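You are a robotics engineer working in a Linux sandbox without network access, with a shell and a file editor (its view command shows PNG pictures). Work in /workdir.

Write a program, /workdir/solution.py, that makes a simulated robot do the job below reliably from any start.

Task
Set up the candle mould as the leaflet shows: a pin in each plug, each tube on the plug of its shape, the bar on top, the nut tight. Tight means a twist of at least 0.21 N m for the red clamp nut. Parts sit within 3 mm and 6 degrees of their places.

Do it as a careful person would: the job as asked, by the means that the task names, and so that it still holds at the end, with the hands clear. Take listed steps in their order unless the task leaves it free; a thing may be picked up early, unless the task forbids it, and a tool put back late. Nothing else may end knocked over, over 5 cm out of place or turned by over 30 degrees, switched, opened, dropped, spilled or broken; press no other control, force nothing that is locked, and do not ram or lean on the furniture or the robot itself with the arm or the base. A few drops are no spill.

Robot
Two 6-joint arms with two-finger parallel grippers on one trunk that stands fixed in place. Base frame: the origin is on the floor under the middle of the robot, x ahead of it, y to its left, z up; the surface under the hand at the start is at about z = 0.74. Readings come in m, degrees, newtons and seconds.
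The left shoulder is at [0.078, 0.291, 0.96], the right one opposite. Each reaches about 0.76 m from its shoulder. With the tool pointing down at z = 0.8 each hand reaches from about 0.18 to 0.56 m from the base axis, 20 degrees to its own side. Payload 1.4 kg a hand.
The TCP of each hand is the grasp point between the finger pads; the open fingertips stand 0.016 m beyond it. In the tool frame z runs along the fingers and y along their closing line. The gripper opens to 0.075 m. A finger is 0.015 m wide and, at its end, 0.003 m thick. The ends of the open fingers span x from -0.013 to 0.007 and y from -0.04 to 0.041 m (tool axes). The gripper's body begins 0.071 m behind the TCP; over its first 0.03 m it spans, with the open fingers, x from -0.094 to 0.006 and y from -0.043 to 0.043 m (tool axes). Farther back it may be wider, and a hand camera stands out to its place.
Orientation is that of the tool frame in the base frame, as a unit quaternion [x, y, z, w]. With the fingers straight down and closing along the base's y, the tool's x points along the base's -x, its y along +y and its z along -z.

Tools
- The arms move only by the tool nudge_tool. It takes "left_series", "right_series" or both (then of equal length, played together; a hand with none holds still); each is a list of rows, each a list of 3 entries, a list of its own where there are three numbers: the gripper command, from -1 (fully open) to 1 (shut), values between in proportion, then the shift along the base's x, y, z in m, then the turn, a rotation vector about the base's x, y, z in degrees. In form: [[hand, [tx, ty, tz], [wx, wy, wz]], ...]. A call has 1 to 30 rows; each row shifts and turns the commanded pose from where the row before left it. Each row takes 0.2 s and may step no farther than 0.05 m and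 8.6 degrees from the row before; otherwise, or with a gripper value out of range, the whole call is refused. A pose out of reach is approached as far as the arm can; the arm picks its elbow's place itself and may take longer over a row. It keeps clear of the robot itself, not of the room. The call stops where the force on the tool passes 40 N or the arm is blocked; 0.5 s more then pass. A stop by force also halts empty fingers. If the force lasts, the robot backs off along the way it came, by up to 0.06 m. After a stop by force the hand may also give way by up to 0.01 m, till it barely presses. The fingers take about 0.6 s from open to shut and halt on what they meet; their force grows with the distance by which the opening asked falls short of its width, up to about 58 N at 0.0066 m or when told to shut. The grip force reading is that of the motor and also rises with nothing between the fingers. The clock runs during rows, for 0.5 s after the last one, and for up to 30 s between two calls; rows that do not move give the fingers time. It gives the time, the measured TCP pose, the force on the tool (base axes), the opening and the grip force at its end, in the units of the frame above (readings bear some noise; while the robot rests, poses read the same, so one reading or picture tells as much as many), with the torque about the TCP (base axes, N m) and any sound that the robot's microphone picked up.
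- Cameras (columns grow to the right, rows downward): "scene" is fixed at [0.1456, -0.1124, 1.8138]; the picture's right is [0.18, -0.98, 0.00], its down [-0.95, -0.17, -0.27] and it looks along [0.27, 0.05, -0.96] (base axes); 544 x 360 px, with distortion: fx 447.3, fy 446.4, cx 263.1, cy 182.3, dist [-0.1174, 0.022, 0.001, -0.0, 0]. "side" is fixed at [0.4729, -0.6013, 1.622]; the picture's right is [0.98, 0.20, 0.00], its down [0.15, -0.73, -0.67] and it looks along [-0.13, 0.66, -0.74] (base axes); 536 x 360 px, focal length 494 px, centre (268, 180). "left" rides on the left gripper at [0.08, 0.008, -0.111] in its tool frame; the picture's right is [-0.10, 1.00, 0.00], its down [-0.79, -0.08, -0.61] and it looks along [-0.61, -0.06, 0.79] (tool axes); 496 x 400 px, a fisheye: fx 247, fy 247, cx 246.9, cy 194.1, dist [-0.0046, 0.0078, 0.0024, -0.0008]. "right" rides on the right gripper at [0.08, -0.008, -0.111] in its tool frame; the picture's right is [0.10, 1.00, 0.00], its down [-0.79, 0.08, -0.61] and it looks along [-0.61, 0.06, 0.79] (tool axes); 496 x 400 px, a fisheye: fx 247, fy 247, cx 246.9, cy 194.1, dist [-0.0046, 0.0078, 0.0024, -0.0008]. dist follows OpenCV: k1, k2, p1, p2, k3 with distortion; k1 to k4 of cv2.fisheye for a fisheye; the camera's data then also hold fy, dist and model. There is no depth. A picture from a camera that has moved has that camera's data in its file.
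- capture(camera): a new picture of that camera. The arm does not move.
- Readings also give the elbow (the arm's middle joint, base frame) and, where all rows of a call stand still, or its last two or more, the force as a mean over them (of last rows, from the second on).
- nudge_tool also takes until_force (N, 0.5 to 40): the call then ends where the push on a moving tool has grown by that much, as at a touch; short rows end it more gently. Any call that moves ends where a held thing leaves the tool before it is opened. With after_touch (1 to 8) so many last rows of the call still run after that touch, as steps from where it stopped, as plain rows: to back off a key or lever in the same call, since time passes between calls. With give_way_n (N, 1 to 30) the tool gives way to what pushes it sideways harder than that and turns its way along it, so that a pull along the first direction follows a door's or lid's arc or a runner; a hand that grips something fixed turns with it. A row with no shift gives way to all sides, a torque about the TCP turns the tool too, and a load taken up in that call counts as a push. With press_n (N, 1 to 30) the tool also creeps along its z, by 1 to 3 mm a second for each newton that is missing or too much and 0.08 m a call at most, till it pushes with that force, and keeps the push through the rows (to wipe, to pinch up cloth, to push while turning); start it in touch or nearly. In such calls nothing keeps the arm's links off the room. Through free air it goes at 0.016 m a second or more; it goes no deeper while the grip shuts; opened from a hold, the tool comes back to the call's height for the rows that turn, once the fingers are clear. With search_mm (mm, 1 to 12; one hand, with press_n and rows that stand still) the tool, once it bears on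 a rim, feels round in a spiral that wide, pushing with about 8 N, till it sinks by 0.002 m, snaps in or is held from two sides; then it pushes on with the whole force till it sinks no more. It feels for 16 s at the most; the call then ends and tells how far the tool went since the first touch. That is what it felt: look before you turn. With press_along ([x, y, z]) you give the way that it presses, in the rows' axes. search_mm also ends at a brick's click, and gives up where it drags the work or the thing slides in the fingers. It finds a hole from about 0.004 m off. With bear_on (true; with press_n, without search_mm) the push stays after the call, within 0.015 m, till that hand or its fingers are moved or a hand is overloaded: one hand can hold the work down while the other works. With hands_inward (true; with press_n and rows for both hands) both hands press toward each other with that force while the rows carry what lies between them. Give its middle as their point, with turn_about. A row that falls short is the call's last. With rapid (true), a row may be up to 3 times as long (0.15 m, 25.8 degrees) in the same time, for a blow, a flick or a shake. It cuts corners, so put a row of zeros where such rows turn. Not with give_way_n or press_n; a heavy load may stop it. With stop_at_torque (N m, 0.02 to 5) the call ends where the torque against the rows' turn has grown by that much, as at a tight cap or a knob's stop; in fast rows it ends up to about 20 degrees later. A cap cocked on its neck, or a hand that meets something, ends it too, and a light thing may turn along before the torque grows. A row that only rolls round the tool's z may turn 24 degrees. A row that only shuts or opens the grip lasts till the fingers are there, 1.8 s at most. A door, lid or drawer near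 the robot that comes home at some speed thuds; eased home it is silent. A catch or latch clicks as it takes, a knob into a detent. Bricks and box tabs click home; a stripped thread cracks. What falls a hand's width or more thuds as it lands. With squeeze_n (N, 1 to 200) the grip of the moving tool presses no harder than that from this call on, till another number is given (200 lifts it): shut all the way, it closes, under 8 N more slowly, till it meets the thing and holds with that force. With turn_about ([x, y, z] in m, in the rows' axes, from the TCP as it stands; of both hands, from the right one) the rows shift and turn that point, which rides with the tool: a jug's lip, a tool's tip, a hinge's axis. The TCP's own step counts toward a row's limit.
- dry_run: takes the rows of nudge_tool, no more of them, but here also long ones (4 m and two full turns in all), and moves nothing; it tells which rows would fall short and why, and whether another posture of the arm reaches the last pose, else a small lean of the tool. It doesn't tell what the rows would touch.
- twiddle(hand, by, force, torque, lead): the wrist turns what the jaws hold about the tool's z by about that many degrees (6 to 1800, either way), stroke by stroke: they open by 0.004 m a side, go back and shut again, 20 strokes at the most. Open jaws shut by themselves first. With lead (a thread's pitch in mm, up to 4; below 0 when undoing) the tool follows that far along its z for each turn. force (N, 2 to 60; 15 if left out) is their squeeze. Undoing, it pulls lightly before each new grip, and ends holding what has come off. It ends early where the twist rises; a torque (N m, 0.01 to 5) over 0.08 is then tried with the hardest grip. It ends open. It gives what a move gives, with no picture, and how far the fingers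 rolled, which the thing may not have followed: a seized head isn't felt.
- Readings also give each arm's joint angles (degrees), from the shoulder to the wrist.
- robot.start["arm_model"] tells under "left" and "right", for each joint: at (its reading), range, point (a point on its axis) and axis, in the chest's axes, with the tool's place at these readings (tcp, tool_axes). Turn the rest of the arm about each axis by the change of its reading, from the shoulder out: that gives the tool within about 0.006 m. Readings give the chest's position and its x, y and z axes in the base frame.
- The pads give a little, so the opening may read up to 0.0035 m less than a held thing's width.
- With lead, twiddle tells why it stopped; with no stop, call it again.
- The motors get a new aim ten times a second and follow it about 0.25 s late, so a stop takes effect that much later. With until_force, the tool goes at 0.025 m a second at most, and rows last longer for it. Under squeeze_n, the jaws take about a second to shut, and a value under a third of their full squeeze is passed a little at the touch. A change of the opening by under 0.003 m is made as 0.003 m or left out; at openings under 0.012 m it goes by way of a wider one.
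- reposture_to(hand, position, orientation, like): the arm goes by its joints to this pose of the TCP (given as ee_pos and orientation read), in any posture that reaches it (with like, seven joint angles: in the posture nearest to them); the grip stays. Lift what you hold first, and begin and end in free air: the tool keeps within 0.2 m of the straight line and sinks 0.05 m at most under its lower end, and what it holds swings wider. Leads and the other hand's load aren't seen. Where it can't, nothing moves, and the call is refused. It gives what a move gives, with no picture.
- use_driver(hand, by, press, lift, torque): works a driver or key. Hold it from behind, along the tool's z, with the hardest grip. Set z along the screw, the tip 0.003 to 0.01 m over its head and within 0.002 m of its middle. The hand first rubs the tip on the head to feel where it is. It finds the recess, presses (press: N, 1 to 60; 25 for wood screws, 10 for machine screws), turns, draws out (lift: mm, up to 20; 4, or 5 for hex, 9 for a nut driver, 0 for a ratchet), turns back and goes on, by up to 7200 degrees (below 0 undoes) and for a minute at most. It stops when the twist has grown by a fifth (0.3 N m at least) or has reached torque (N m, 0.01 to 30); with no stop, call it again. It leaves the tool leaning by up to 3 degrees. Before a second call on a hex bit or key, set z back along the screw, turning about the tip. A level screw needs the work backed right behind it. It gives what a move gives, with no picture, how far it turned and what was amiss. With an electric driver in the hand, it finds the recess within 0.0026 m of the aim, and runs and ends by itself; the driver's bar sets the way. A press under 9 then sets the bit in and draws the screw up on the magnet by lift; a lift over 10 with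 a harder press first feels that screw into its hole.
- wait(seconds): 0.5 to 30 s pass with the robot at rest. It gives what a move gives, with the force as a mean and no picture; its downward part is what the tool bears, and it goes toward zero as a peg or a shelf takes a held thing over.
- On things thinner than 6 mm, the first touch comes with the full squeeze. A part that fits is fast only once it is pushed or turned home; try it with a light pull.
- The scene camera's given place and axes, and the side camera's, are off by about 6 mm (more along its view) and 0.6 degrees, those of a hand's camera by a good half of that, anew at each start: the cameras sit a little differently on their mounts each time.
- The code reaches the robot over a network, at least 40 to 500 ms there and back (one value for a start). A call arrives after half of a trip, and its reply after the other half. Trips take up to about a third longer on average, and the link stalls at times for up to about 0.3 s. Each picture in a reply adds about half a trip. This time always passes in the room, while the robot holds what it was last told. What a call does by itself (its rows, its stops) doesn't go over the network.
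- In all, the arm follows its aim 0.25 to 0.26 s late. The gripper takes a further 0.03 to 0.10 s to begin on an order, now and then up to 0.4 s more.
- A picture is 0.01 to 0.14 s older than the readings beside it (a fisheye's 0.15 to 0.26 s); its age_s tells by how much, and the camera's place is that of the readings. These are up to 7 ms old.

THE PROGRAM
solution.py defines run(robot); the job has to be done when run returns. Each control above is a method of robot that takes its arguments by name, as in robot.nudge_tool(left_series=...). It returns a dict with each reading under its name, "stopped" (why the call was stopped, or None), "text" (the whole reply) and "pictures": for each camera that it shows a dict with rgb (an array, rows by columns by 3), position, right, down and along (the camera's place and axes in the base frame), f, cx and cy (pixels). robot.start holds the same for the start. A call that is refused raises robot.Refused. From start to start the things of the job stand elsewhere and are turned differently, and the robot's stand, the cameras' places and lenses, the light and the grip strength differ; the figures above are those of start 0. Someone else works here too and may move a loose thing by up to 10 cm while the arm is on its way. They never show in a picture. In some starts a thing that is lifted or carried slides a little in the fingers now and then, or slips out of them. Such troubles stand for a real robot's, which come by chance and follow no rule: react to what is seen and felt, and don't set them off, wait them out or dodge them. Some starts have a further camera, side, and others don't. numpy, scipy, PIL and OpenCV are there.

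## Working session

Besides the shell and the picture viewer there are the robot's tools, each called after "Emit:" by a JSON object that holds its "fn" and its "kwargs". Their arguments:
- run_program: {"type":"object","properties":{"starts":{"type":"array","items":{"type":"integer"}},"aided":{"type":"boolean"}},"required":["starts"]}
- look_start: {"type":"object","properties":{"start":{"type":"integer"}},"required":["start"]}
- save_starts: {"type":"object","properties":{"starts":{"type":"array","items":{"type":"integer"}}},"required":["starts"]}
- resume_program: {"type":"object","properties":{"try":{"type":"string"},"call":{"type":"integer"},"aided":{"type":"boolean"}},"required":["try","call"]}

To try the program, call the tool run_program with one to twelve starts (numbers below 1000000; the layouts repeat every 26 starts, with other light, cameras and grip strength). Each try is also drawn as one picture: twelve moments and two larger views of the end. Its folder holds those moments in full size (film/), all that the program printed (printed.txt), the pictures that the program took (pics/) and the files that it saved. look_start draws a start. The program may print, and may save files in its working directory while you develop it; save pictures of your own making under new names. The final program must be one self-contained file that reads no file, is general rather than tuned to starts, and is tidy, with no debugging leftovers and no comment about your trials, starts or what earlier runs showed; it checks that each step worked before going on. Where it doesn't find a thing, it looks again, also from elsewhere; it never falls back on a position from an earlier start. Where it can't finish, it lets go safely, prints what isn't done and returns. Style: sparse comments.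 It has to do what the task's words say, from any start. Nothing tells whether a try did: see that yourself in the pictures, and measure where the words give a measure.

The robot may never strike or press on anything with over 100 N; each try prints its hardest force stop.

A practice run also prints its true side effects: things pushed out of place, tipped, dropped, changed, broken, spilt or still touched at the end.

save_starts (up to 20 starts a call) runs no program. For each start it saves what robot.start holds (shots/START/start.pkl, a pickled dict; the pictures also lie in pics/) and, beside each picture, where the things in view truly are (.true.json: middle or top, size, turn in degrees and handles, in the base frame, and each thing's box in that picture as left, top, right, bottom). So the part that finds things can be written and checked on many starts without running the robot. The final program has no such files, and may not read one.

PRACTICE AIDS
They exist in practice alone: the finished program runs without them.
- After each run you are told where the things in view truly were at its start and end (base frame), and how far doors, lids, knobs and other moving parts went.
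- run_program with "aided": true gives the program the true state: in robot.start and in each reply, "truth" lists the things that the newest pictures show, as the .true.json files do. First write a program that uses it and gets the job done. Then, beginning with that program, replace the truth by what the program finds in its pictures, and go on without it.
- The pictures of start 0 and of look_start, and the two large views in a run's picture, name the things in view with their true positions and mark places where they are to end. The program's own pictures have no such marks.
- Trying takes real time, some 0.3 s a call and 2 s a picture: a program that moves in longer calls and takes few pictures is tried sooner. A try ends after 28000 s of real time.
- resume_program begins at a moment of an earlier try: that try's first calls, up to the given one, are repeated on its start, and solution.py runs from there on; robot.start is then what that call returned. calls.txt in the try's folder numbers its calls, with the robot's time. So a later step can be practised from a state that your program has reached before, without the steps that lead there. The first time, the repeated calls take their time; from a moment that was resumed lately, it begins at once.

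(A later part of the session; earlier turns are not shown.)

View /tmp/a1.png

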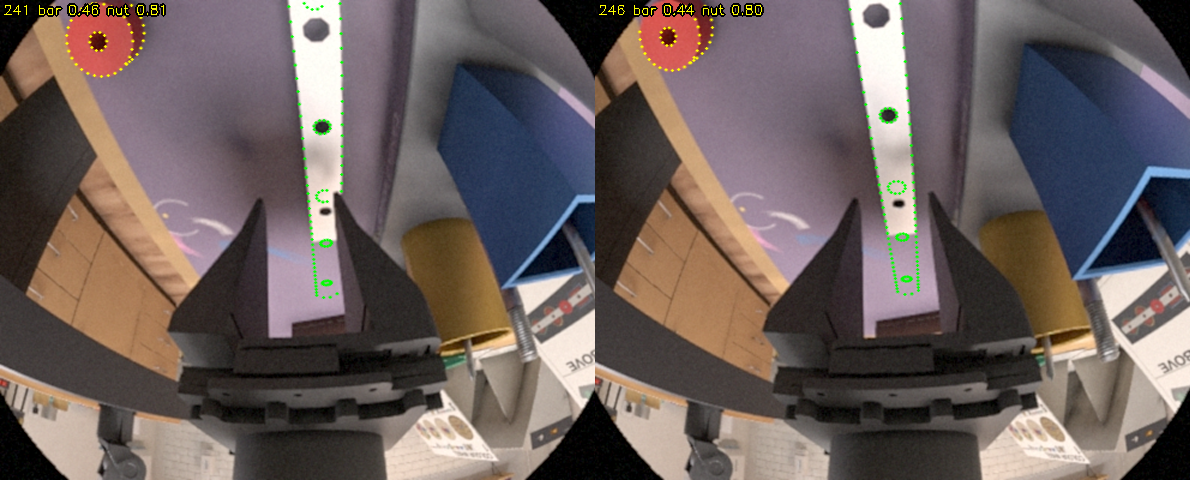

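View /tmp/a2.png

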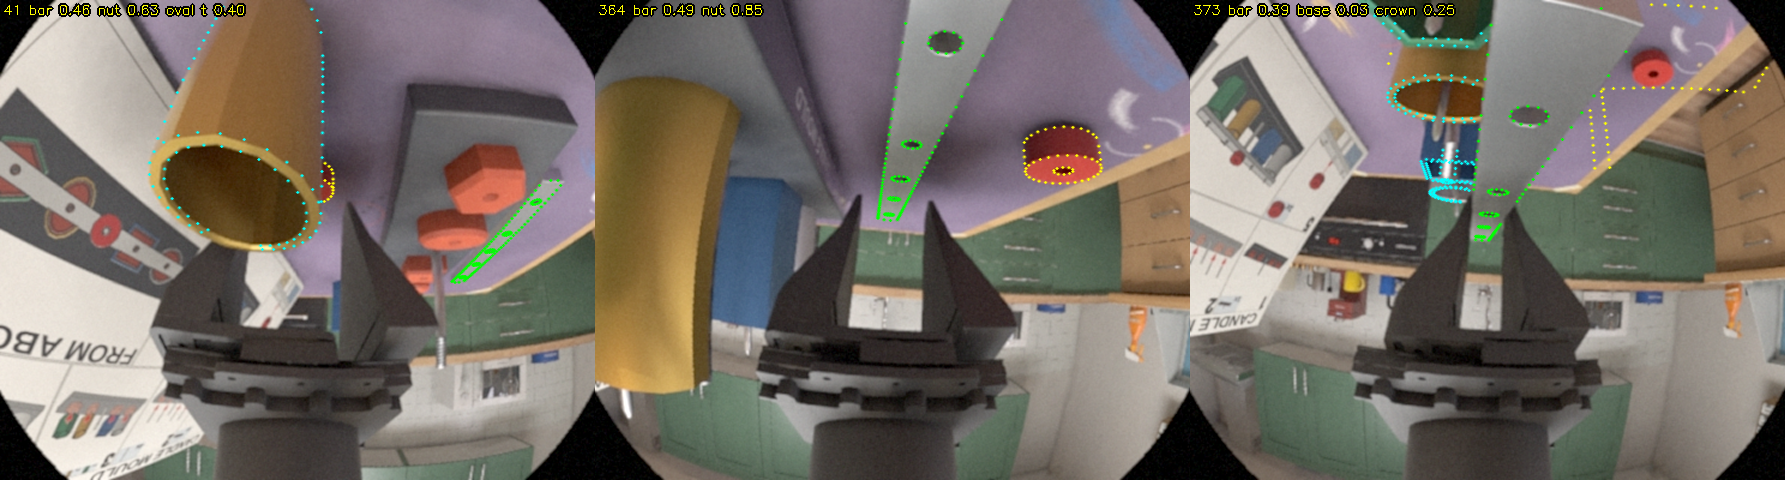

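```bash
cd /workdir; wc -l dev/p*.py; cat dev/build.sh
```

```text
  192 dev/p1.py
  540 dev/p2.py
  318 dev/p3.py
  134 dev/p4.py
  584 dev/p5.py
   13 dev/pecks.py
    9 dev/pins.py
    9 dev/pins2.py
   17 dev/pins3.py
   13 dev/pins4.py
   16 dev/plot.py
 1845 total
#!/bin/bash
# build.sh final | dev [state.pkl] [extra.py]
cd /workdir/dev
if [ "$1" = final ]; then cat p[0-9].py > ../solution.py
else { cat p[0-9].py; echo; echo "RESUME='$2'"; [ -n "$3" ] && cat $3; cat trace.py; } > ../solution.py; fi
python3 -c "import ast;ast.parse(open('/workdir/solution.py').read())" && wc -l ../solution.py
```

```bash
cd /workdir/dev; cat p1*.py p2*.py
```

```text
"""Sets up the candle mould: pins, tubes, bar, nut.

The scene camera gives a map of the kit. Each hand calibrates its arm and camera on the
mould base, then fits known part outlines in its own pictures to pick and place the parts.
Poses are 4x4 matrices in the base frame; lengths are in metres, angles in radians.
"""
import copy

import cv2
import numpy as np
from scipy.optimize import least_squares
from scipy.spatial.transform import Rotation

TABLE = 0.74
UP = np.array([0.0, 0.0, 1.0])
rad = np.radians
norm = np.linalg.norm


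class Trouble(Exception):
    """A step did not work out."""


# ---------------------------------------------------------------- geometry

def rot(axis, angle):
    angle = np.asarray(angle, float)
    R = np.zeros(angle.shape + (3, 3))
    i, j = (axis + 1) % 3, (axis + 2) % 3
    R[..., axis, axis] = 1
    R[..., i, i] = R[..., j, j] = np.cos(angle)
    R[..., j, i] = np.sin(angle)
    R[..., i, j] = -np.sin(angle)
    return R


def expm(w):
    w = np.array(w, float)
    return Rotation.from_rotvec(w.reshape(-1, 3)).as_matrix().reshape(w.shape + (3,))


def logm(R):
    return Rotation.from_matrix(R.reshape(-1, 3, 3)).as_rotvec().reshape(R.shape[:-1])


def pose(p=(0, 0, 0), R=np.eye(3)):
    p = np.asarray(p, float)
    T = np.zeros(np.broadcast_shapes(p.shape[:-1], R.shape[:-2]) + (4, 4))
    T[..., :3, :3], T[..., :3, 3], T[..., 3, 3] = R, p, 1
    return T


def inv(T):
    R = T[..., :3, :3].swapaxes(-1, -2)
    return pose(-(R @ T[..., :3, 3:])[..., 0], R)


def apply(T, P):
    P = np.asarray(P, float)
    if P.ndim == 1:
        return T[..., :3, :3] @ P + T[..., :3, 3]
    return P @ T[..., :3, :3].swapaxes(-1, -2) + T[..., None, :3, 3]


def shifted(T, d):
    return pose(d) @ T


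def nudged(T, d):
    """T shifted by d[:3] and turned about its own origin by d[3:], in world axes."""
    return pose(T[..., :3, 3] + d[..., :3], expm(d[..., 3:]) @ T[..., :3, :3])


def offset(A, B):
    turn = logm(A[..., :3, :3] @ B[..., :3, :3].swapaxes(-1, -2))
    return np.concatenate([A[..., :3, 3] - B[..., :3, 3], turn], -1)


def flat(x, y, yaw=0.0, z=TABLE):
    return pose(np.stack(np.broadcast_arrays(x, y, z), -1), rot(2, yaw))


def yaw_of(T):
    return np.arctan2(T[..., 1, 0], T[..., 0, 0])


def lean_of(T):
    return np.arccos(np.clip(T[..., 2, 2], -1, 1))


def unit(v):
    return v / (norm(v, axis=-1, keepdims=True) + 1e-12)


def ramp(x, low, high):
    return np.clip((x - low) / (high - low), 0, 1)


def spread(mm, degrees, axes=np.eye(3)):
    """Pose covariance from standard deviations along the given axes."""
    sigma = np.r_[np.ones(3) * mm * 1e-3, rad(np.ones(3) * degrees)]
    A = np.kron(np.eye(2), axes)
    return A @ np.diag(sigma ** 2) @ A.T


def hinged(cov, arm):
    """A covariance about the point at arm from a frame's origin, restated for that origin."""
    lever = np.eye(6)
    lever[:3, 3:] = np.cross(arm, np.eye(3)).T
    return lever @ cov @ lever.T


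def levelled(T):
    return flat(T[0, 3], T[1, 3], yaw_of(T))


def turned_about(point, R):
    return pose(point) @ pose(R=R) @ pose(-np.asarray(point))


def tool_axes(azimuth, tilt):
    """Fingers down, leaning by tilt toward azimuth, with the closing line level."""
    return rot(2, azimuth) @ rot(1, np.pi - np.asarray(tilt))


# ---------------------------------------------------------------- cameras

def sample(image, uv):
    uv = np.asarray(uv, np.float32)
    grid = uv.reshape(len(uv), -1, 2)
    values = cv2.remap(image, grid, None, cv2.INTER_LINEAR, borderMode=cv2.BORDER_REPLICATE)
    return values.reshape(uv.shape[:-1] + image.shape[2:])


class View:
    """One picture with its lens, its pose and a map of what blocks its sight."""

    def __init__(self, picture, gains=1.0):
        self.image = (np.asarray(picture['rgb']) * gains).astype(np.float32)
        axes = np.array([picture['right'], picture['down'], picture['along']], float).T
        self.T = pose(picture['position'], Rotation.from_matrix(axes).as_matrix())
        self.focal = np.array([picture['f'], picture.get('fy', picture['f'])], float)
        self.centre = np.array([picture['cx'], picture['cy']], float)
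        self.fisheye = picture.get('model') == 'fisheye'
        self.dist = np.array(picture.get('dist', np.zeros(5)), float)
        self.size = np.array(self.image.shape[1::-1])
        self.blocked = np.zeros(self.image.shape[:2], np.float32)

    @property
    def eye(self):
        return self.T[:3, 3]

    def project(self, P):
        X, k = (P - self.eye) @ self.T[:3, :3], self.dist
        if self.fisheye:
            r = np.hypot(X[..., 0], X[..., 1]) + 1e-12
            t = np.arctan2(r, X[..., 2])
            u = np.minimum(t * t, 2.5)
            xy = X[..., :2] * (t * (1 + u * (k[0] + u * (k[1] + u * (k[2] + u * k[3])))) / r)[..., None]
        else:
            x, y = np.moveaxis(X[..., :2] / np.maximum(X[..., 2:], 1e-3), -1, 0)
            u = np.minimum(x * x + y * y, 1.5)
            g = 1 + u * (k[0] + u * (k[1] + u * k[4]))
            xy = np.stack([x * g + 2 * k[2] * x * y + k[3] * (u + 2 * x * x),
                           y * g + 2 * k[3] * x * y + k[2] * (u + 2 * y * y)], -1)
        return xy * self.focal + self.centre

    def without(self, shells, margin=2):
        """A copy in which the convex hulls of these point sets block the sight."""
        view = copy.copy(self)
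        view.blocked = self.blocked.copy()
        for P in shells:
            if ((P - self.eye) @ self.T[:3, 2]).min() > 0:
                corners = cv2.convexHull(np.clip(self.project(P), -3000, 3000).round().astype(np.int32))
                cv2.fillConvexPoly(view.blocked, corners, 1)
                cv2.polylines(view.blocked, [corners], True, 1, 2 * margin)
        return view

    def shows(self, uv):
        inside = ((uv > 2) & (uv < self.size - 3)).all(-1)
        if self.fisheye:
            inside &= norm(uv - self.centre, axis=-1) < 1.1 * self.focal[0]
        return inside & (sample(self.blocked, uv) < 0.5)

    def plan(self, z, middle, half, step):
        """The picture laid onto the level plane at z: colours, validity and the grid."""
        ticks = np.arange(-half, half, step)
        grid = np.stack(np.broadcast_arrays(middle[0] + ticks[:, None], middle[1] + ticks, z), -1)
        uv = self.project(grid)
        pixels = step * self.focal[0] / norm(np.r_[middle[:2], z] - self.eye)
        image = cv2.GaussianBlur(self.image, (0, 0), max(0.3, 0.35 * pixels))
        return sample(image, uv), self.shows(uv), grid


# ---------------------------------------------------------------- what the parts look like

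RED = np.array([1.0, -0.6, -0.4])
BRIGHT = np.full(3, 1 / 3)
GREY_ON_MAT = np.array([-1.0, 2.0, -1.0])
ANY = np.zeros(3)


def brightness(c):
    return np.log(c.mean(-1) + 8)


def excess(c, more, less):
    return (c[..., more] - c[..., less]) / (c[..., more] + c[..., less] + 12)


def redness(c):
    return ramp(excess(c, 0, 1), 0.12, 0.22) * ramp(np.abs(excess(c, 1, 2) - 0.02), 0.24, 0.15)


def blueness(c):
    return ramp(excess(c, 2, 0), 0.12, 0.28)


def greenness(c):
    return ramp(np.minimum(excess(c, 1, 0), excess(c, 1, 2) + 0.06), 0.03, 0.13)


def amberness(c):
    return ramp(excess(c, 1, 2), 0.08, 0.25) * ramp(excess(c, 0, 1), -0.02, 0.04)


def greyness(c):
    return ramp(np.ptp(c, axis=-1) / (c.mean(-1) + 20), 0.36, 0.2)


def warmth(c):
    return excess(c, 1, 2)


def brownness(c):
    return ramp(excess(c, 0, 1), 0.02, 0.05) * ramp(np.abs(warmth(c) - 0.075), 0.1, 0.05)


class Outline:
    """A convex outline: its corners, and points on its sides with their outward normals."""

    def __init__(self, corners, spacing=0.004):
        self.corners = np.array(corners, float)
        points, normals = [], []
        for a, b in zip(self.corners, np.roll(self.corners, -1, 0)):
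            n = max(1, int(round(norm(b - a) / spacing)) - 1)
            points += [a + (b - a) * (k + 1) / (n + 1) for k in range(n)]
            normals += [unit((b - a)[::-1] * [1, -1])] * n
        self.points, self.normals = np.array(points), np.array(normals)


def ellipse(a, b=None, n=32):
    t = np.arange(n) * 2 * np.pi / n
    return Outline(np.c_[a * np.cos(t), (b or a) * np.sin(t)] / np.cos(np.pi / n), 1)


def polygon(n, apothem):
    t = (np.arange(n) + 0.5) * 2 * np.pi / n
    return Outline(np.c_[np.cos(t), np.sin(t)] * apothem / np.cos(np.pi / n))


def rectangle(a, b, spacing=0.006):
    return Outline([(a, b), (-a, b), (-a, -b), (a, -b)], spacing)


def edges(points, along, outward, colour, contrast=20.0, weight=1.0):
    """Rows of point, tangent, outward direction, colour step, usual contrast and weight."""
    rows = np.zeros((len(points), 14))
    rows[:, :3], rows[:, 3:6], rows[:, 6:9] = points, along, outward
    rows[:, 9:12], rows[:, 12], rows[:, 13] = colour, contrast, weight
    return rows


def loop(outline, z, colour, at=(0, 0), **kind):
    N = np.c_[outline.normals, np.zeros(len(outline.normals))]
    return edges(np.c_[outline.points + at, np.full(len(N), z)], np.cross(UP, N), N, colour, **kind)


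def facing(outline, eye, at=(0, 0)):
    return ((eye[:2] - outline.points - at) * outline.normals).sum(1)


def flanks(outline, low, high, eye, colour, **kind):
    """The silhouette of a prism's walls, without the end that faces the eye."""
    rows = []
    near = facing(outline, eye) > 0.03 * norm(eye)
    for z, sign in ((low, -1), (high, 1)):
        if sign * (eye[2] - z) < 0:
            rows.append(loop(outline, z, colour, **kind)[near])
            rows[-1][:, 6:9] = sign * UP
    if near.any():
        across = unit(np.array([-eye[1], eye[0]]))
        sight = outline.corners - eye[:2]
        bearing = sight @ across / norm(sight, axis=1)
        z = np.linspace(low, high, int((high - low) / 0.005) + 3)[1:-1]
        for k, sign in ((bearing.argmax(), 1), (bearing.argmin(), -1)):
            points = np.c_[np.tile(outline.corners[k], (len(z), 1)), z]
            rows.append(edges(points, UP, np.r_[sign * across, 0], colour, **kind))
    return rows


def end_toward(eye, height):
    return [z for z, sign in ((0, -1), (height, 1)) if sign * (eye[2] - z) > 0.1 * norm(eye)]


class Part:
    """A rigid thing whose frame lies in the middle of its foot, z up.

    Its solids are rows of middle (3), half size (3) and the radius of the upright edges. It looks
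    alike turns times in a full turn (0: always). It belongs at place in the mould's frame, and
    is brought down to it from rise above; from entry above on, it has to fit to within leeway.
    """
    turns = 1
    sides = np.arange(0, 360, 15)
    best_tilt, sweep, squeeze, weight, in_block = 15, 0, 30, 0.0, False
    rise, entry, leeway, peek, stirs = 0.046, 0.016, 0.002, 0.0, 0

    def __init__(self, name, half, height, radius=0.0):
        self.name, self.half, self.height, self.level = name, np.array(half), height, height
        self.solids = np.array([[0, 0, height / 2, *half, height / 2, radius]])
        self.T = self.place = self.seat = None
        self.lost = True

    @property
    def middle(self):
        return apply(self.T, UP * self.height / 2)

    def at(self, T):
        twin = copy.copy(self)
        twin.T = T
        return twin

    def width(self, side):
        return 2 * self.half[1]

    def play(self):
        """The covariance of its pose when it sits in its place."""
        return spread(1, (0.5, 0.5, 2))

    def pinches(self, tilt):
        """Where to grip, as a height on the part, the point of the tool that goes there, and a cost."""
        return [(0.0015 + 0.006 * np.cos(tilt) + 0.006 * abs(np.sin(tilt)), (-0.001, 0, 0.01), 0)]

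    def balls(self):
        r = self.half.min() if self.height > 0.02 else self.height
        x, z = (np.linspace(a, b, int((b - a) / max(r, 0.006)) + 2) for a, b in (
            (r - self.half[0], self.half[0] - r), (r / 2, max(r / 2, self.height - r / 2))))
        return np.array([(a, 0, b, r) for a in np.unique(x) for b in np.unique(z)])

    def distance(self, P):
        """How far points lie outside the part."""
        P, nearest = apply(inv(self.T), P), np.inf
        for s in self.solids:
            d = np.abs(P - s[:3]) - s[3:6] + (s[6], s[6], 0)
            side = np.hypot(np.maximum(d[..., 0], 0), np.maximum(d[..., 1], 0)) - s[6]
            nearest = np.minimum(nearest, np.hypot(np.maximum(side, 0), np.maximum(d[..., 2], 0))
                                 + np.minimum(np.maximum(side, d[..., 2]), 0))
        return nearest

    def shell(self):
        """Points round each solid, for its shadow in a picture."""
        t = np.arange(16) * np.pi / 8 + 0.01
        ring = np.c_[np.cos(t), np.sin(t)]
        for s in self.solids:
            xy = s[:2] + np.sign(ring) * (s[3:5] - s[6]) + ring * s[6]
            yield apply(self.T, np.vstack([np.c_[xy, np.full(16, s[2] + k * s[5])] for k in (-1, 1)]))


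class Base(Part):
    sure = 0.6
    PLATE, PLUG_TOP, POST_TOP, HOLE_DEPTH = 0.0198, 0.0358, 0.112, 0.016
    SEATS = (0.1, 0.044, -0.044, -0.1)
    PLUGS = (ellipse(0.019), polygon(4, 0.0171), ellipse(0.0142, 0.0225), polygon(6, 0.0175))
    RIM, HOLE, POST = rectangle(0.1343, 0.0398, 0.008), ellipse(0.0035, n=10), ellipse(0.004, n=16)

    def __init__(self):
        super().__init__('base', (0.135, 0.04), self.PLATE)
        plugs = [[x, 0, 0.028, 0.02, 0.021, 0.008, 0.012] for x in self.SEATS]
        self.solids = np.vstack([self.solids, plugs, [0, 0, 0.056, 0.004, 0.004, 0.056, 0.004]])
        self.covered, self.post_foot = [False] * 4, self.PLATE
        self.level = self.PLUG_TOP

    def edges(self, eye):
        near = facing(self.RIM, eye)
        rows = [loop(self.RIM, self.PLATE, GREY_ON_MAT, contrast=14, weight=0.4)[near < 0],
                loop(self.RIM, self.PLATE, BRIGHT, contrast=14, weight=0.4)[near > 0.02],
                loop(self.RIM, 0.0038, -BRIGHT, contrast=14, weight=0.3)[near > 0.06]]
        for x, plug, covered in zip(self.SEATS, self.PLUGS, self.covered):
            if not covered:
                slope = facing(plug, eye, (x, 0)) / (eye[2] - self.PLUG_TOP)
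                side = loop(plug, np.nan, RED, (x, 0), contrast=25)
                side[:, 2] = np.where(slope > 0, self.PLATE, self.PLUG_TOP + np.where(slope > -0.85, -0.0017, 0.0003))
                side[:, :3] -= 0.00165 * side[:, 6:9] * (slope <= -0.85)[:, None]
                rows += [side, loop(self.HOLE, self.PLUG_TOP, (-0.7, -0.2, -0.1), (x, 0), weight=0.6)]
        return np.vstack(rows + flanks(self.POST, self.post_foot, self.POST_TOP - 0.005, eye, ANY, weight=0.5)[-2:])

    def gains(self, view):
        """The colour gains that make the grey plate look grey."""
        spots = [(x, y, self.PLATE) for x in (-0.125, -0.072, -0.015, 0.015, 0.072, 0.125) for y in (-0.033, 0.033)]
        uv = view.project(apply(self.T, spots))
        colours = sample(view.image, uv[view.shows(uv)] if view.shows(uv).any() else uv) + 1
        return np.clip(np.median(colours.mean(1, keepdims=True) / colours, 0), 0.85, 1.18)
< truncated lines 403-423 >
....055, (-0.002, 0, 0.005), 0), (0.07, (-0.002, 0, 0.005), 0.5)]

    def edges(self, eye):
        rows = flanks(self.SIDE, self.sunk + 0.002, self.height - 0.002, eye, ANY, contrast=16)[-2:]
        across = unit(np.cross(UP, eye))
        for z, out in ((0.0006, -UP), (self.height - 0.0006, UP))[self.sunk > 0:]:
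            rows.append(edges([z * UP], across, out, ANY, contrast=12, weight=2))
            rows += [edges([z * UP - 0.0015 * out + 0.0013 * k * across], 0.4 * k * across - out, k * across + out, ANY, 14)
                     for k in (-1, 1)]
        return np.vstack(rows)


class Tube(Part):
    weight, rise, stirs = 1.15, 0.105, 1
    WALL = 0.0032

    def __init__(self, name, shape, half, radius, turns, sides, tint, sure):
        super().__init__(name + ' tube', half, 0.07, radius)
        self.outer, self.inner, self.turns, self.tint = shape(0), shape(self.WALL), turns, tint
        self.sides, self.sure = np.arange(90, 450, sides), sure

    def width(self, side):
        return np.ptp(self.outer.corners @ (-np.sin(side), np.cos(side)))

    def pinches(self, tilt):
        deep, shallow = (-0.002, 0, 0.005), (-0.003, 0, 0.011)
        return [(0.045, deep, 0), (0.052, deep, 0.2), (0.06, deep, 0.8), (0.059, shallow, 2), (0.063, shallow, 4)]

    def edges(self, eye):
        rows = flanks(self.outer, 0, self.height, eye, ANY, contrast=16, weight=0.7)
        for z in end_toward(eye, self.height):
            near, open_view = facing(self.outer, eye) > 0, ramp(abs(unit(eye - z * UP)[2]), 0.05, 0.7)
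            rows += [loop(self.inner, z, -BRIGHT, weight=open_view), loop(self.outer, z, BRIGHT, weight=open_view)[near],
                     loop(self.outer, z, ANY, weight=0.7)[~near]]
        return np.vstack(rows)

    def likeness(self, plan):
        P, N = self.outer.points[::2], self.outer.normals[::2]
        rim = P - N * self.WALL / 2
        ridge = (0.75 * plan.step(brightness, rim, P - 0.007 * N, 0.3)
                 + 0.25 * plan.step(brightness, rim, P + 0.004 * N, 0.15))
        return ridge * (0.2 + 0.8 * plan.mean(self.tint, np.vstack([rim, rim, P - 0.005 * N])))


class Bar(Part):
    turns, sides, best_tilt, squeeze, weight, sure = 2, np.array([0, 180]), -5, 200, 1.45, 0.66
    entry, leeway, peek, stirs = 0.022, 0.001, 0.023, 3
    FACE = rectangle(0.128, 0.009)
    HOLES = [(x, ellipse(0.00365 if x else 0.0046, n=12)) for x in Base.SEATS + (0,)]

    def __init__(self):
        super().__init__('bar', (0.128, 0.009), 0.01)

    def edges(self, eye):
        z = self.height if eye[2] > 0 else 0
        return np.vstack([loop(self.FACE, z, BRIGHT, weight=0.7)]
                         + [loop(hole, z, -BRIGHT, (x, 0)) for x, hole in self.HOLES])

    def likeness(self, plan):
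        xs = np.array([-0.12, -0.085, -0.06, -0.022, 0.022, 0.06, 0.085, 0.12])
        face = np.array([(x, y) for x in xs for y in (-0.005, 0.005)])
        holes = np.array([(x, 0) for x, _ in self.HOLES])
        return (plan.step(brightness, face, face * (1, 2.8), 0.25) * plan.mean(greyness, face[::2])
                * (0.4 + 0.6 * plan.step(brightness, holes + (0.009, 0), holes, 0.2)))


class Nut(Part):
    turns, best_tilt, sweep, weight, sure = 0, 10, 6, 0.4, 0.68
    rise, entry, leeway = 0.04, 0.012, 0.001
    PITCH, THREAD_START, FIRMNESS = 0.00125, 0.0075, 0.8
    SIDE, BORE, BOSS = ellipse(0.0155, n=28), ellipse(0.004, n=10), 0.004

    def __init__(self):
        super().__init__('nut', (0.016, 0.016), 0.015, 0.016)

    def pinches(self, tilt):
        above = 0.0025 if self.seat is None else 0.0045
        return [(above + 0.006 * np.cos(tilt) + 0.006 * abs(np.sin(tilt)), (-0.001, 0, 0.01), 0)]

    def edges(self, eye):
        rows = flanks(self.SIDE, self.BOSS, self.height, eye, ANY, contrast=16)
        for z in end_toward(eye, self.height):
            near = facing(self.SIDE, eye) > 0
            rows += [loop(self.SIDE, z, ANY)[~near], loop(self.BORE, z, (-1, 0, 0)),
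                     loop(self.SIDE, z, (0.8, 0.1, 0.1), weight=0.5)[near]]
        return np.vstack(rows)

    def likeness(self, plan):
        N = self.SIDE.normals[::2]
        return (plan.mean(redness, 0.011 * N) * ramp(plan.mean(redness, 0.022 * N), 0.9, 0.15)
                * (0.1 + 0.9 * plan.step(brightness, 0.009 * N[::2], 0 * N[::2], 0.7)))


class Crown:
    """What shows of the mould from close above: the rims of its tubes, the post and the bar."""
    name, POST_FACE = 'crown', ellipse(0.00315, n=12)

    def __init__(self, parts):
        self.tubes = [part for part in parts if isinstance(part, Tube) and part.seat is not None]
        self.bar = next((part for part in parts if isinstance(part, Bar) and part.seat is not None), None)

    def edges(self, eye):
        foot = Base.PLATE + (0.08 if self.bar else 0.07)
        rows = flanks(Base.POST, foot, Base.POST_TOP - 0.001, eye, ANY, weight=1)[-2:]
        rows.append(loop(self.POST_FACE, Base.POST_TOP, BRIGHT, contrast=50, weight=2))
        for part in self.tubes + [self.bar] * bool(self.bar):
            own = part.edges(apply(inv(part.seat), eye))
            own = own[own[:, 2] > part.height - 1e-4]
            own[:, :3], own[:, 13] = apply(part.seat, own[:, :3]), 0.3 * own[:, 13]
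            own[:, 3:9] = (own[:, 3:9].reshape(-1, 3) @ part.seat[:3, :3].T).reshape(-1, 6)
            rows.append(own)
        return np.vstack(rows)


class Block(Part):
    turns, sure = 2, 0.62
    FACE = rectangle(0.075, 0.025)
    HOLES, HOLE_FLOOR = (-0.054, -0.018, 0.018, 0.054), 0.008

    def __init__(self):
        super().__init__('pin block', (0.075, 0.025), 0.026)

    def edges(self, eye):
        near = facing(self.FACE, eye) > 0
        return np.vstack(flanks(self.FACE, 0, self.height, eye, -BRIGHT, weight=0.6)
                         + [loop(self.FACE, self.height, BRIGHT)[near],
                            loop(self.FACE, self.height, ANY, contrast=14)[~near]])

    def likeness(self, plan):
        P, N = self.FACE.points[::2], self.FACE.normals[::2]
        inner, outer, ends = P - 0.004 * N, P + 0.005 * N, np.abs(N[:, 0]) > 0.5
        return (np.minimum(*(plan.differ(warmth, inner[k], outer[k], 0.07) for k in (ends, ~ends)))
                * plan.mean(brownness, inner))


class Leaflet(Part):
    """A sheet that leans back; its frame lies in the middle of its lower edge, y to the front."""
    LEAN, LENGTH = rad(29), 0.297

    def __init__(self):
        super().__init__('leaflet', (0.21, 0.003), self.LENGTH)
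        self.solids[0, [1, 4]] = -0.04, 0.043

    def edges(self, eye):
        x, z = np.linspace(-0.2, 0.2, 30), np.linspace(0.01, 0.29, 15)
        rows = [edges(np.c_[x, 0 * x, 0 * x + h], (1, 0, 0), k * UP, BRIGHT, weight=w)
                for h, k, w in ((0, -1, 1), (self.LENGTH, 1, 0.5))]
        return np.vstack(rows + [edges(np.c_[0 * z + 0.21 * k, 0 * z, z], UP, (k, 0, 0), (0, 0.3, 0.7))
                                 for k in (-1, 1)])


def make_tubes():
    return [Tube('round', lambda d: ellipse(0.0231 - d), (0.023, 0.023), 0.023, 0, 15, greyness, 0.62),
            Tube('square', lambda d: polygon(4, 0.021 - d), (0.021, 0.021), 0, 4, 90, blueness, 0.47),
            Tube('oval', lambda d: ellipse(0.0182 - d, 0.0265 - d), (0.018, 0.0265), 0.018, 2, 90, amberness, 0.45),
            Tube('hexagonal', lambda d: polygon(6, 0.0214 - d), (0.0215, 0.0245), 0.019, 6, 60, greenness, 0.47)]


# ---------------------------------------------------------------- finding parts in pictures

class Plan:
    """Scores a pattern of points at every place of a plan view, for one yaw at a time."""

    def __init__(self, view, z, middle, half, size):
        self.cell, self.pad = 0.0016, int(size / 0.0016) + 2
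        self.colours, valid, grid = view.plan(z, middle, half + self.pad * self.cell, self.cell)
        self.valid, self.layers, self.turn = valid.astype(np.float32), {}, np.eye(2)
        self.grid = self.at(grid, (0, 0))

    def at(self, layer, point):
        i, j = self.pad + np.round(self.turn @ point / self.cell).astype(int)
        n = len(layer) - 2 * self.pad
        return layer[i:i + n, j:j + n]

    def layer(self, feature):
        if feature not in self.layers:
            self.layers[feature] = feature(self.colours).astype(np.float32)
        return self.layers[feature]

    def average(self, value, *points):
        total = count = 0
        for group in zip(*points):
            seen = self.at(self.valid, group[0]) * self.at(self.valid, group[-1])
            total, count = total + seen * value(*group), count + seen
        return total / np.maximum(count, 0.7 * len(points[0]))

    def mean(self, feature, points):
        return self.average(lambda p: self.at(self.layer(feature), p), points)

    def step(self, feature, high, low, full):
        F = self.layer(feature)
        return self.average(lambda a, b: np.clip((self.at(F, a) - self.at(F, b)) / full, 0, 1), high, low)

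    def differ(self, feature, first, second, full):
        F = self.layer(feature)
        return self.average(lambda a, b: np.minimum(np.abs(self.at(F, a) - self.at(F, b)) / full, 1), first, second)


def detect(view, part, middle, half, allowed=None, count=4):
    """The likeliest upright poses of a part on the table, as (score, pose), best first."""
    size = norm(part.half)
    plan = Plan(view, TABLE + part.level, middle, half, size + 0.012)
    span = 2 * np.pi / part.turns if part.turns else 1e-3
    best = np.zeros(plan.grid.shape[:2], np.float32)
    yaws = best.copy()
    for yaw in np.arange(0, span, 0.005 / size):
        plan.turn = rot(2, yaw)[:2, :2]
        score = part.likeness(plan)
        yaws[score > best], best = yaw, np.maximum(best, score)
    if allowed is not None:
        best *= allowed(plan.grid)
    best = cv2.GaussianBlur(best, (0, 0), 0.6) * 0.3 + best * 0.7
    found = []
    for _ in range(count):
        k = np.unravel_index(best.argmax(), best.shape)
        found.append((float(best[k]), flat(*plan.grid[k][:2], yaws[k])))
        best[norm(plan.grid - plan.grid[k], axis=-1) < 0.025] = 0
    return found


def edge_geometry(view, rows, T):
    P = apply(T, rows[:, :3])
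    uv = view.project(P)
    along, outward = (view.project(P + 1e-4 * rows[:, k:k + 3] @ T[:3, :3].T) - uv for k in (3, 6))
    normal = unit(along[:, ::-1] * (1, -1))
    return P, uv, normal * np.sign((outward * normal).sum(1))[:, None]


def edge_strength(step, colour):
    """How strongly colour steps (..., rows, 3) agree with what each row expects."""
    return np.where(colour.any(-1), (step * colour).sum(-1), norm(step, axis=-1) / 1.7)


def match_edges(view, rows, uv, normal, reach):
    """The nearest strong edge along each normal: its distance in pixels and a weight."""
    s = np.arange(-reach - 1.5, reach + 1.51, 0.5)
    tangent = normal[:, ::-1] * (1, -1)
    line = uv + s[:, None, None] * normal
    colours = sum(sample(view.image, line + k * tangent) for k in (-1, 0, 1)) / 3
    e, s = edge_strength(colours[:-2] - colours[2:], rows[:, 9:12]), s[1:-1]
    peaks = np.where((e[1:-1] >= e[:-2]) & (e[1:-1] >= e[2:]), e[1:-1], 0)
    peaks = np.sqrt(np.maximum(peaks, 0)) * np.exp(-0.5 * (s[1:-1, None] / reach) ** 2)
    k, i = peaks.argmax(0) + 1, np.arange(len(uv))
    a, b, c = e[k - 1, i], e[k, i], e[k + 1, i]
    distance = s[k] + 0.5 * np.clip(0.5 * (a - c) / np.minimum(a - 2 * b + c, -1e-6), -1, 1)
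    light = np.clip(colours.mean((0, 2)) / 110, 0.5, 1)
    return distance, ramp(b / rows[:, 12] / light, 0.2, 1) * (peaks.max(0) > 0)


def visible_edges(view, part, T):
    rows = part.edges(apply(inv(T), view.eye))
    return rows[view.shows(view.project(apply(T, rows[:, :3])))]


class Fit:
    """A pose refined on a part's edges under a Gaussian prior, and how well it agrees."""

    def __init__(self, view, part, prior, cov, start=None, reaches=(4, 3, 2, 1.5, 1.5)):
        T, firmness = prior if start is None else start, np.linalg.inv(cov)
        self.T, self.cov, self.quality, self.support, self.merit = T, cov, 0.0, 0.0, -np.inf
        for reach in reaches:
            rows = visible_edges(view, part, T)
            if len(rows) < 8:
                return
            P, uv, normal = edge_geometry(view, rows, T)
            distance, strength = match_edges(view, rows, uv, normal, reach)
            moved = view.project(apply(nudged(T, 1e-6 * np.eye(6)), rows[:, :3]))
            J = ((moved - uv) * normal).sum(-1).T / 1e-6
            d, drift = np.zeros(6), offset(T, prior)
            for _ in range(4):
                agree = strength / (1 + ((distance - J @ d) / max(0.9, reach / 1.6)) ** 2) ** 2
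                w = agree * rows[:, 13] / 0.6 ** 2
                info = J.T @ (J * w[:, None])
                d = np.linalg.solve(info + firmness, J.T @ (w * distance) - firmness @ drift)
            T = nudged(T, d)
        self.T, self.cov = T, np.linalg.inv(info + firmness)
        self.support = agree @ rows[:, 13]
        self.quality = self.support / rows[:, 13].sum()
        self.merit = self.support - 0.45 * rows[:, 13].sum() - 0.1 * (drift + d) @ firmness @ (drift + d)


def search(view, part, prior, cov, tries=3000, keep=4):
    """Like Fit, but first scans the prior's whole spread for the part's outline."""
    rows = part.edges(apply(inv(prior), view.eye))
    rows = rows[::len(rows) // 120 + 1]
    _, uv, normal = edge_geometry(view, rows, prior)
    random, root = np.random.default_rng(0), np.linalg.cholesky(cov)
    sweep = view.project(apply(nudged(prior, root.T), rows[:, :3])) - uv
    blur = np.clip(norm(sweep, axis=(0, 2)).mean() / 5, 1, 5)
    z, jitter = 1.3 * random.standard_normal((tries, 6)), 0.4
    z[0] = 0
    for width in np.geomspace(blur, 1, 4):
        image = cv2.GaussianBlur(view.image, (0, 0), 0.7 * width)
        uv = view.project(apply(nudged(prior, z @ root.T), rows[:, :3]))
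        step = sample(image, uv - width * normal) - sample(image, uv + width * normal)
        agree = np.clip(edge_strength(step, rows[:, 9:12]) / (2.5 * rows[:, 12]), 0, 1)
        score = np.where(view.shows(uv), agree, 0.2) @ rows[:, 13] / rows[:, 13].sum()
        elite = z[np.argsort(0.002 * (z * z).sum(1) - score)[:tries // 40]]
        z = np.vstack([elite, np.repeat(elite, 15, 0) + jitter * random.standard_normal((15 * len(elite), 6))])
        jitter *= 0.5
    starts = [prior] + list(nudged(prior, elite[:3 * keep:3] @ root.T))
    return max((Fit(view, part, prior, cov, T) for T in starts), key=lambda fit: fit.support)


def scan(view, part, prior, cov, rises):
    """A search at the prior, or higher up by one of the rises where that fits clearly better."""
    usual = search(view, part, prior, cov, 600, 2)
    other = max((search(view, part, shifted(prior, UP * rise), cov, 300, 1) for rise in rises),
                key=lambda fit: fit.merit, default=usual)
    return other if other.merit > usual.merit + 1 + 0.04 * usual.support else usual
```

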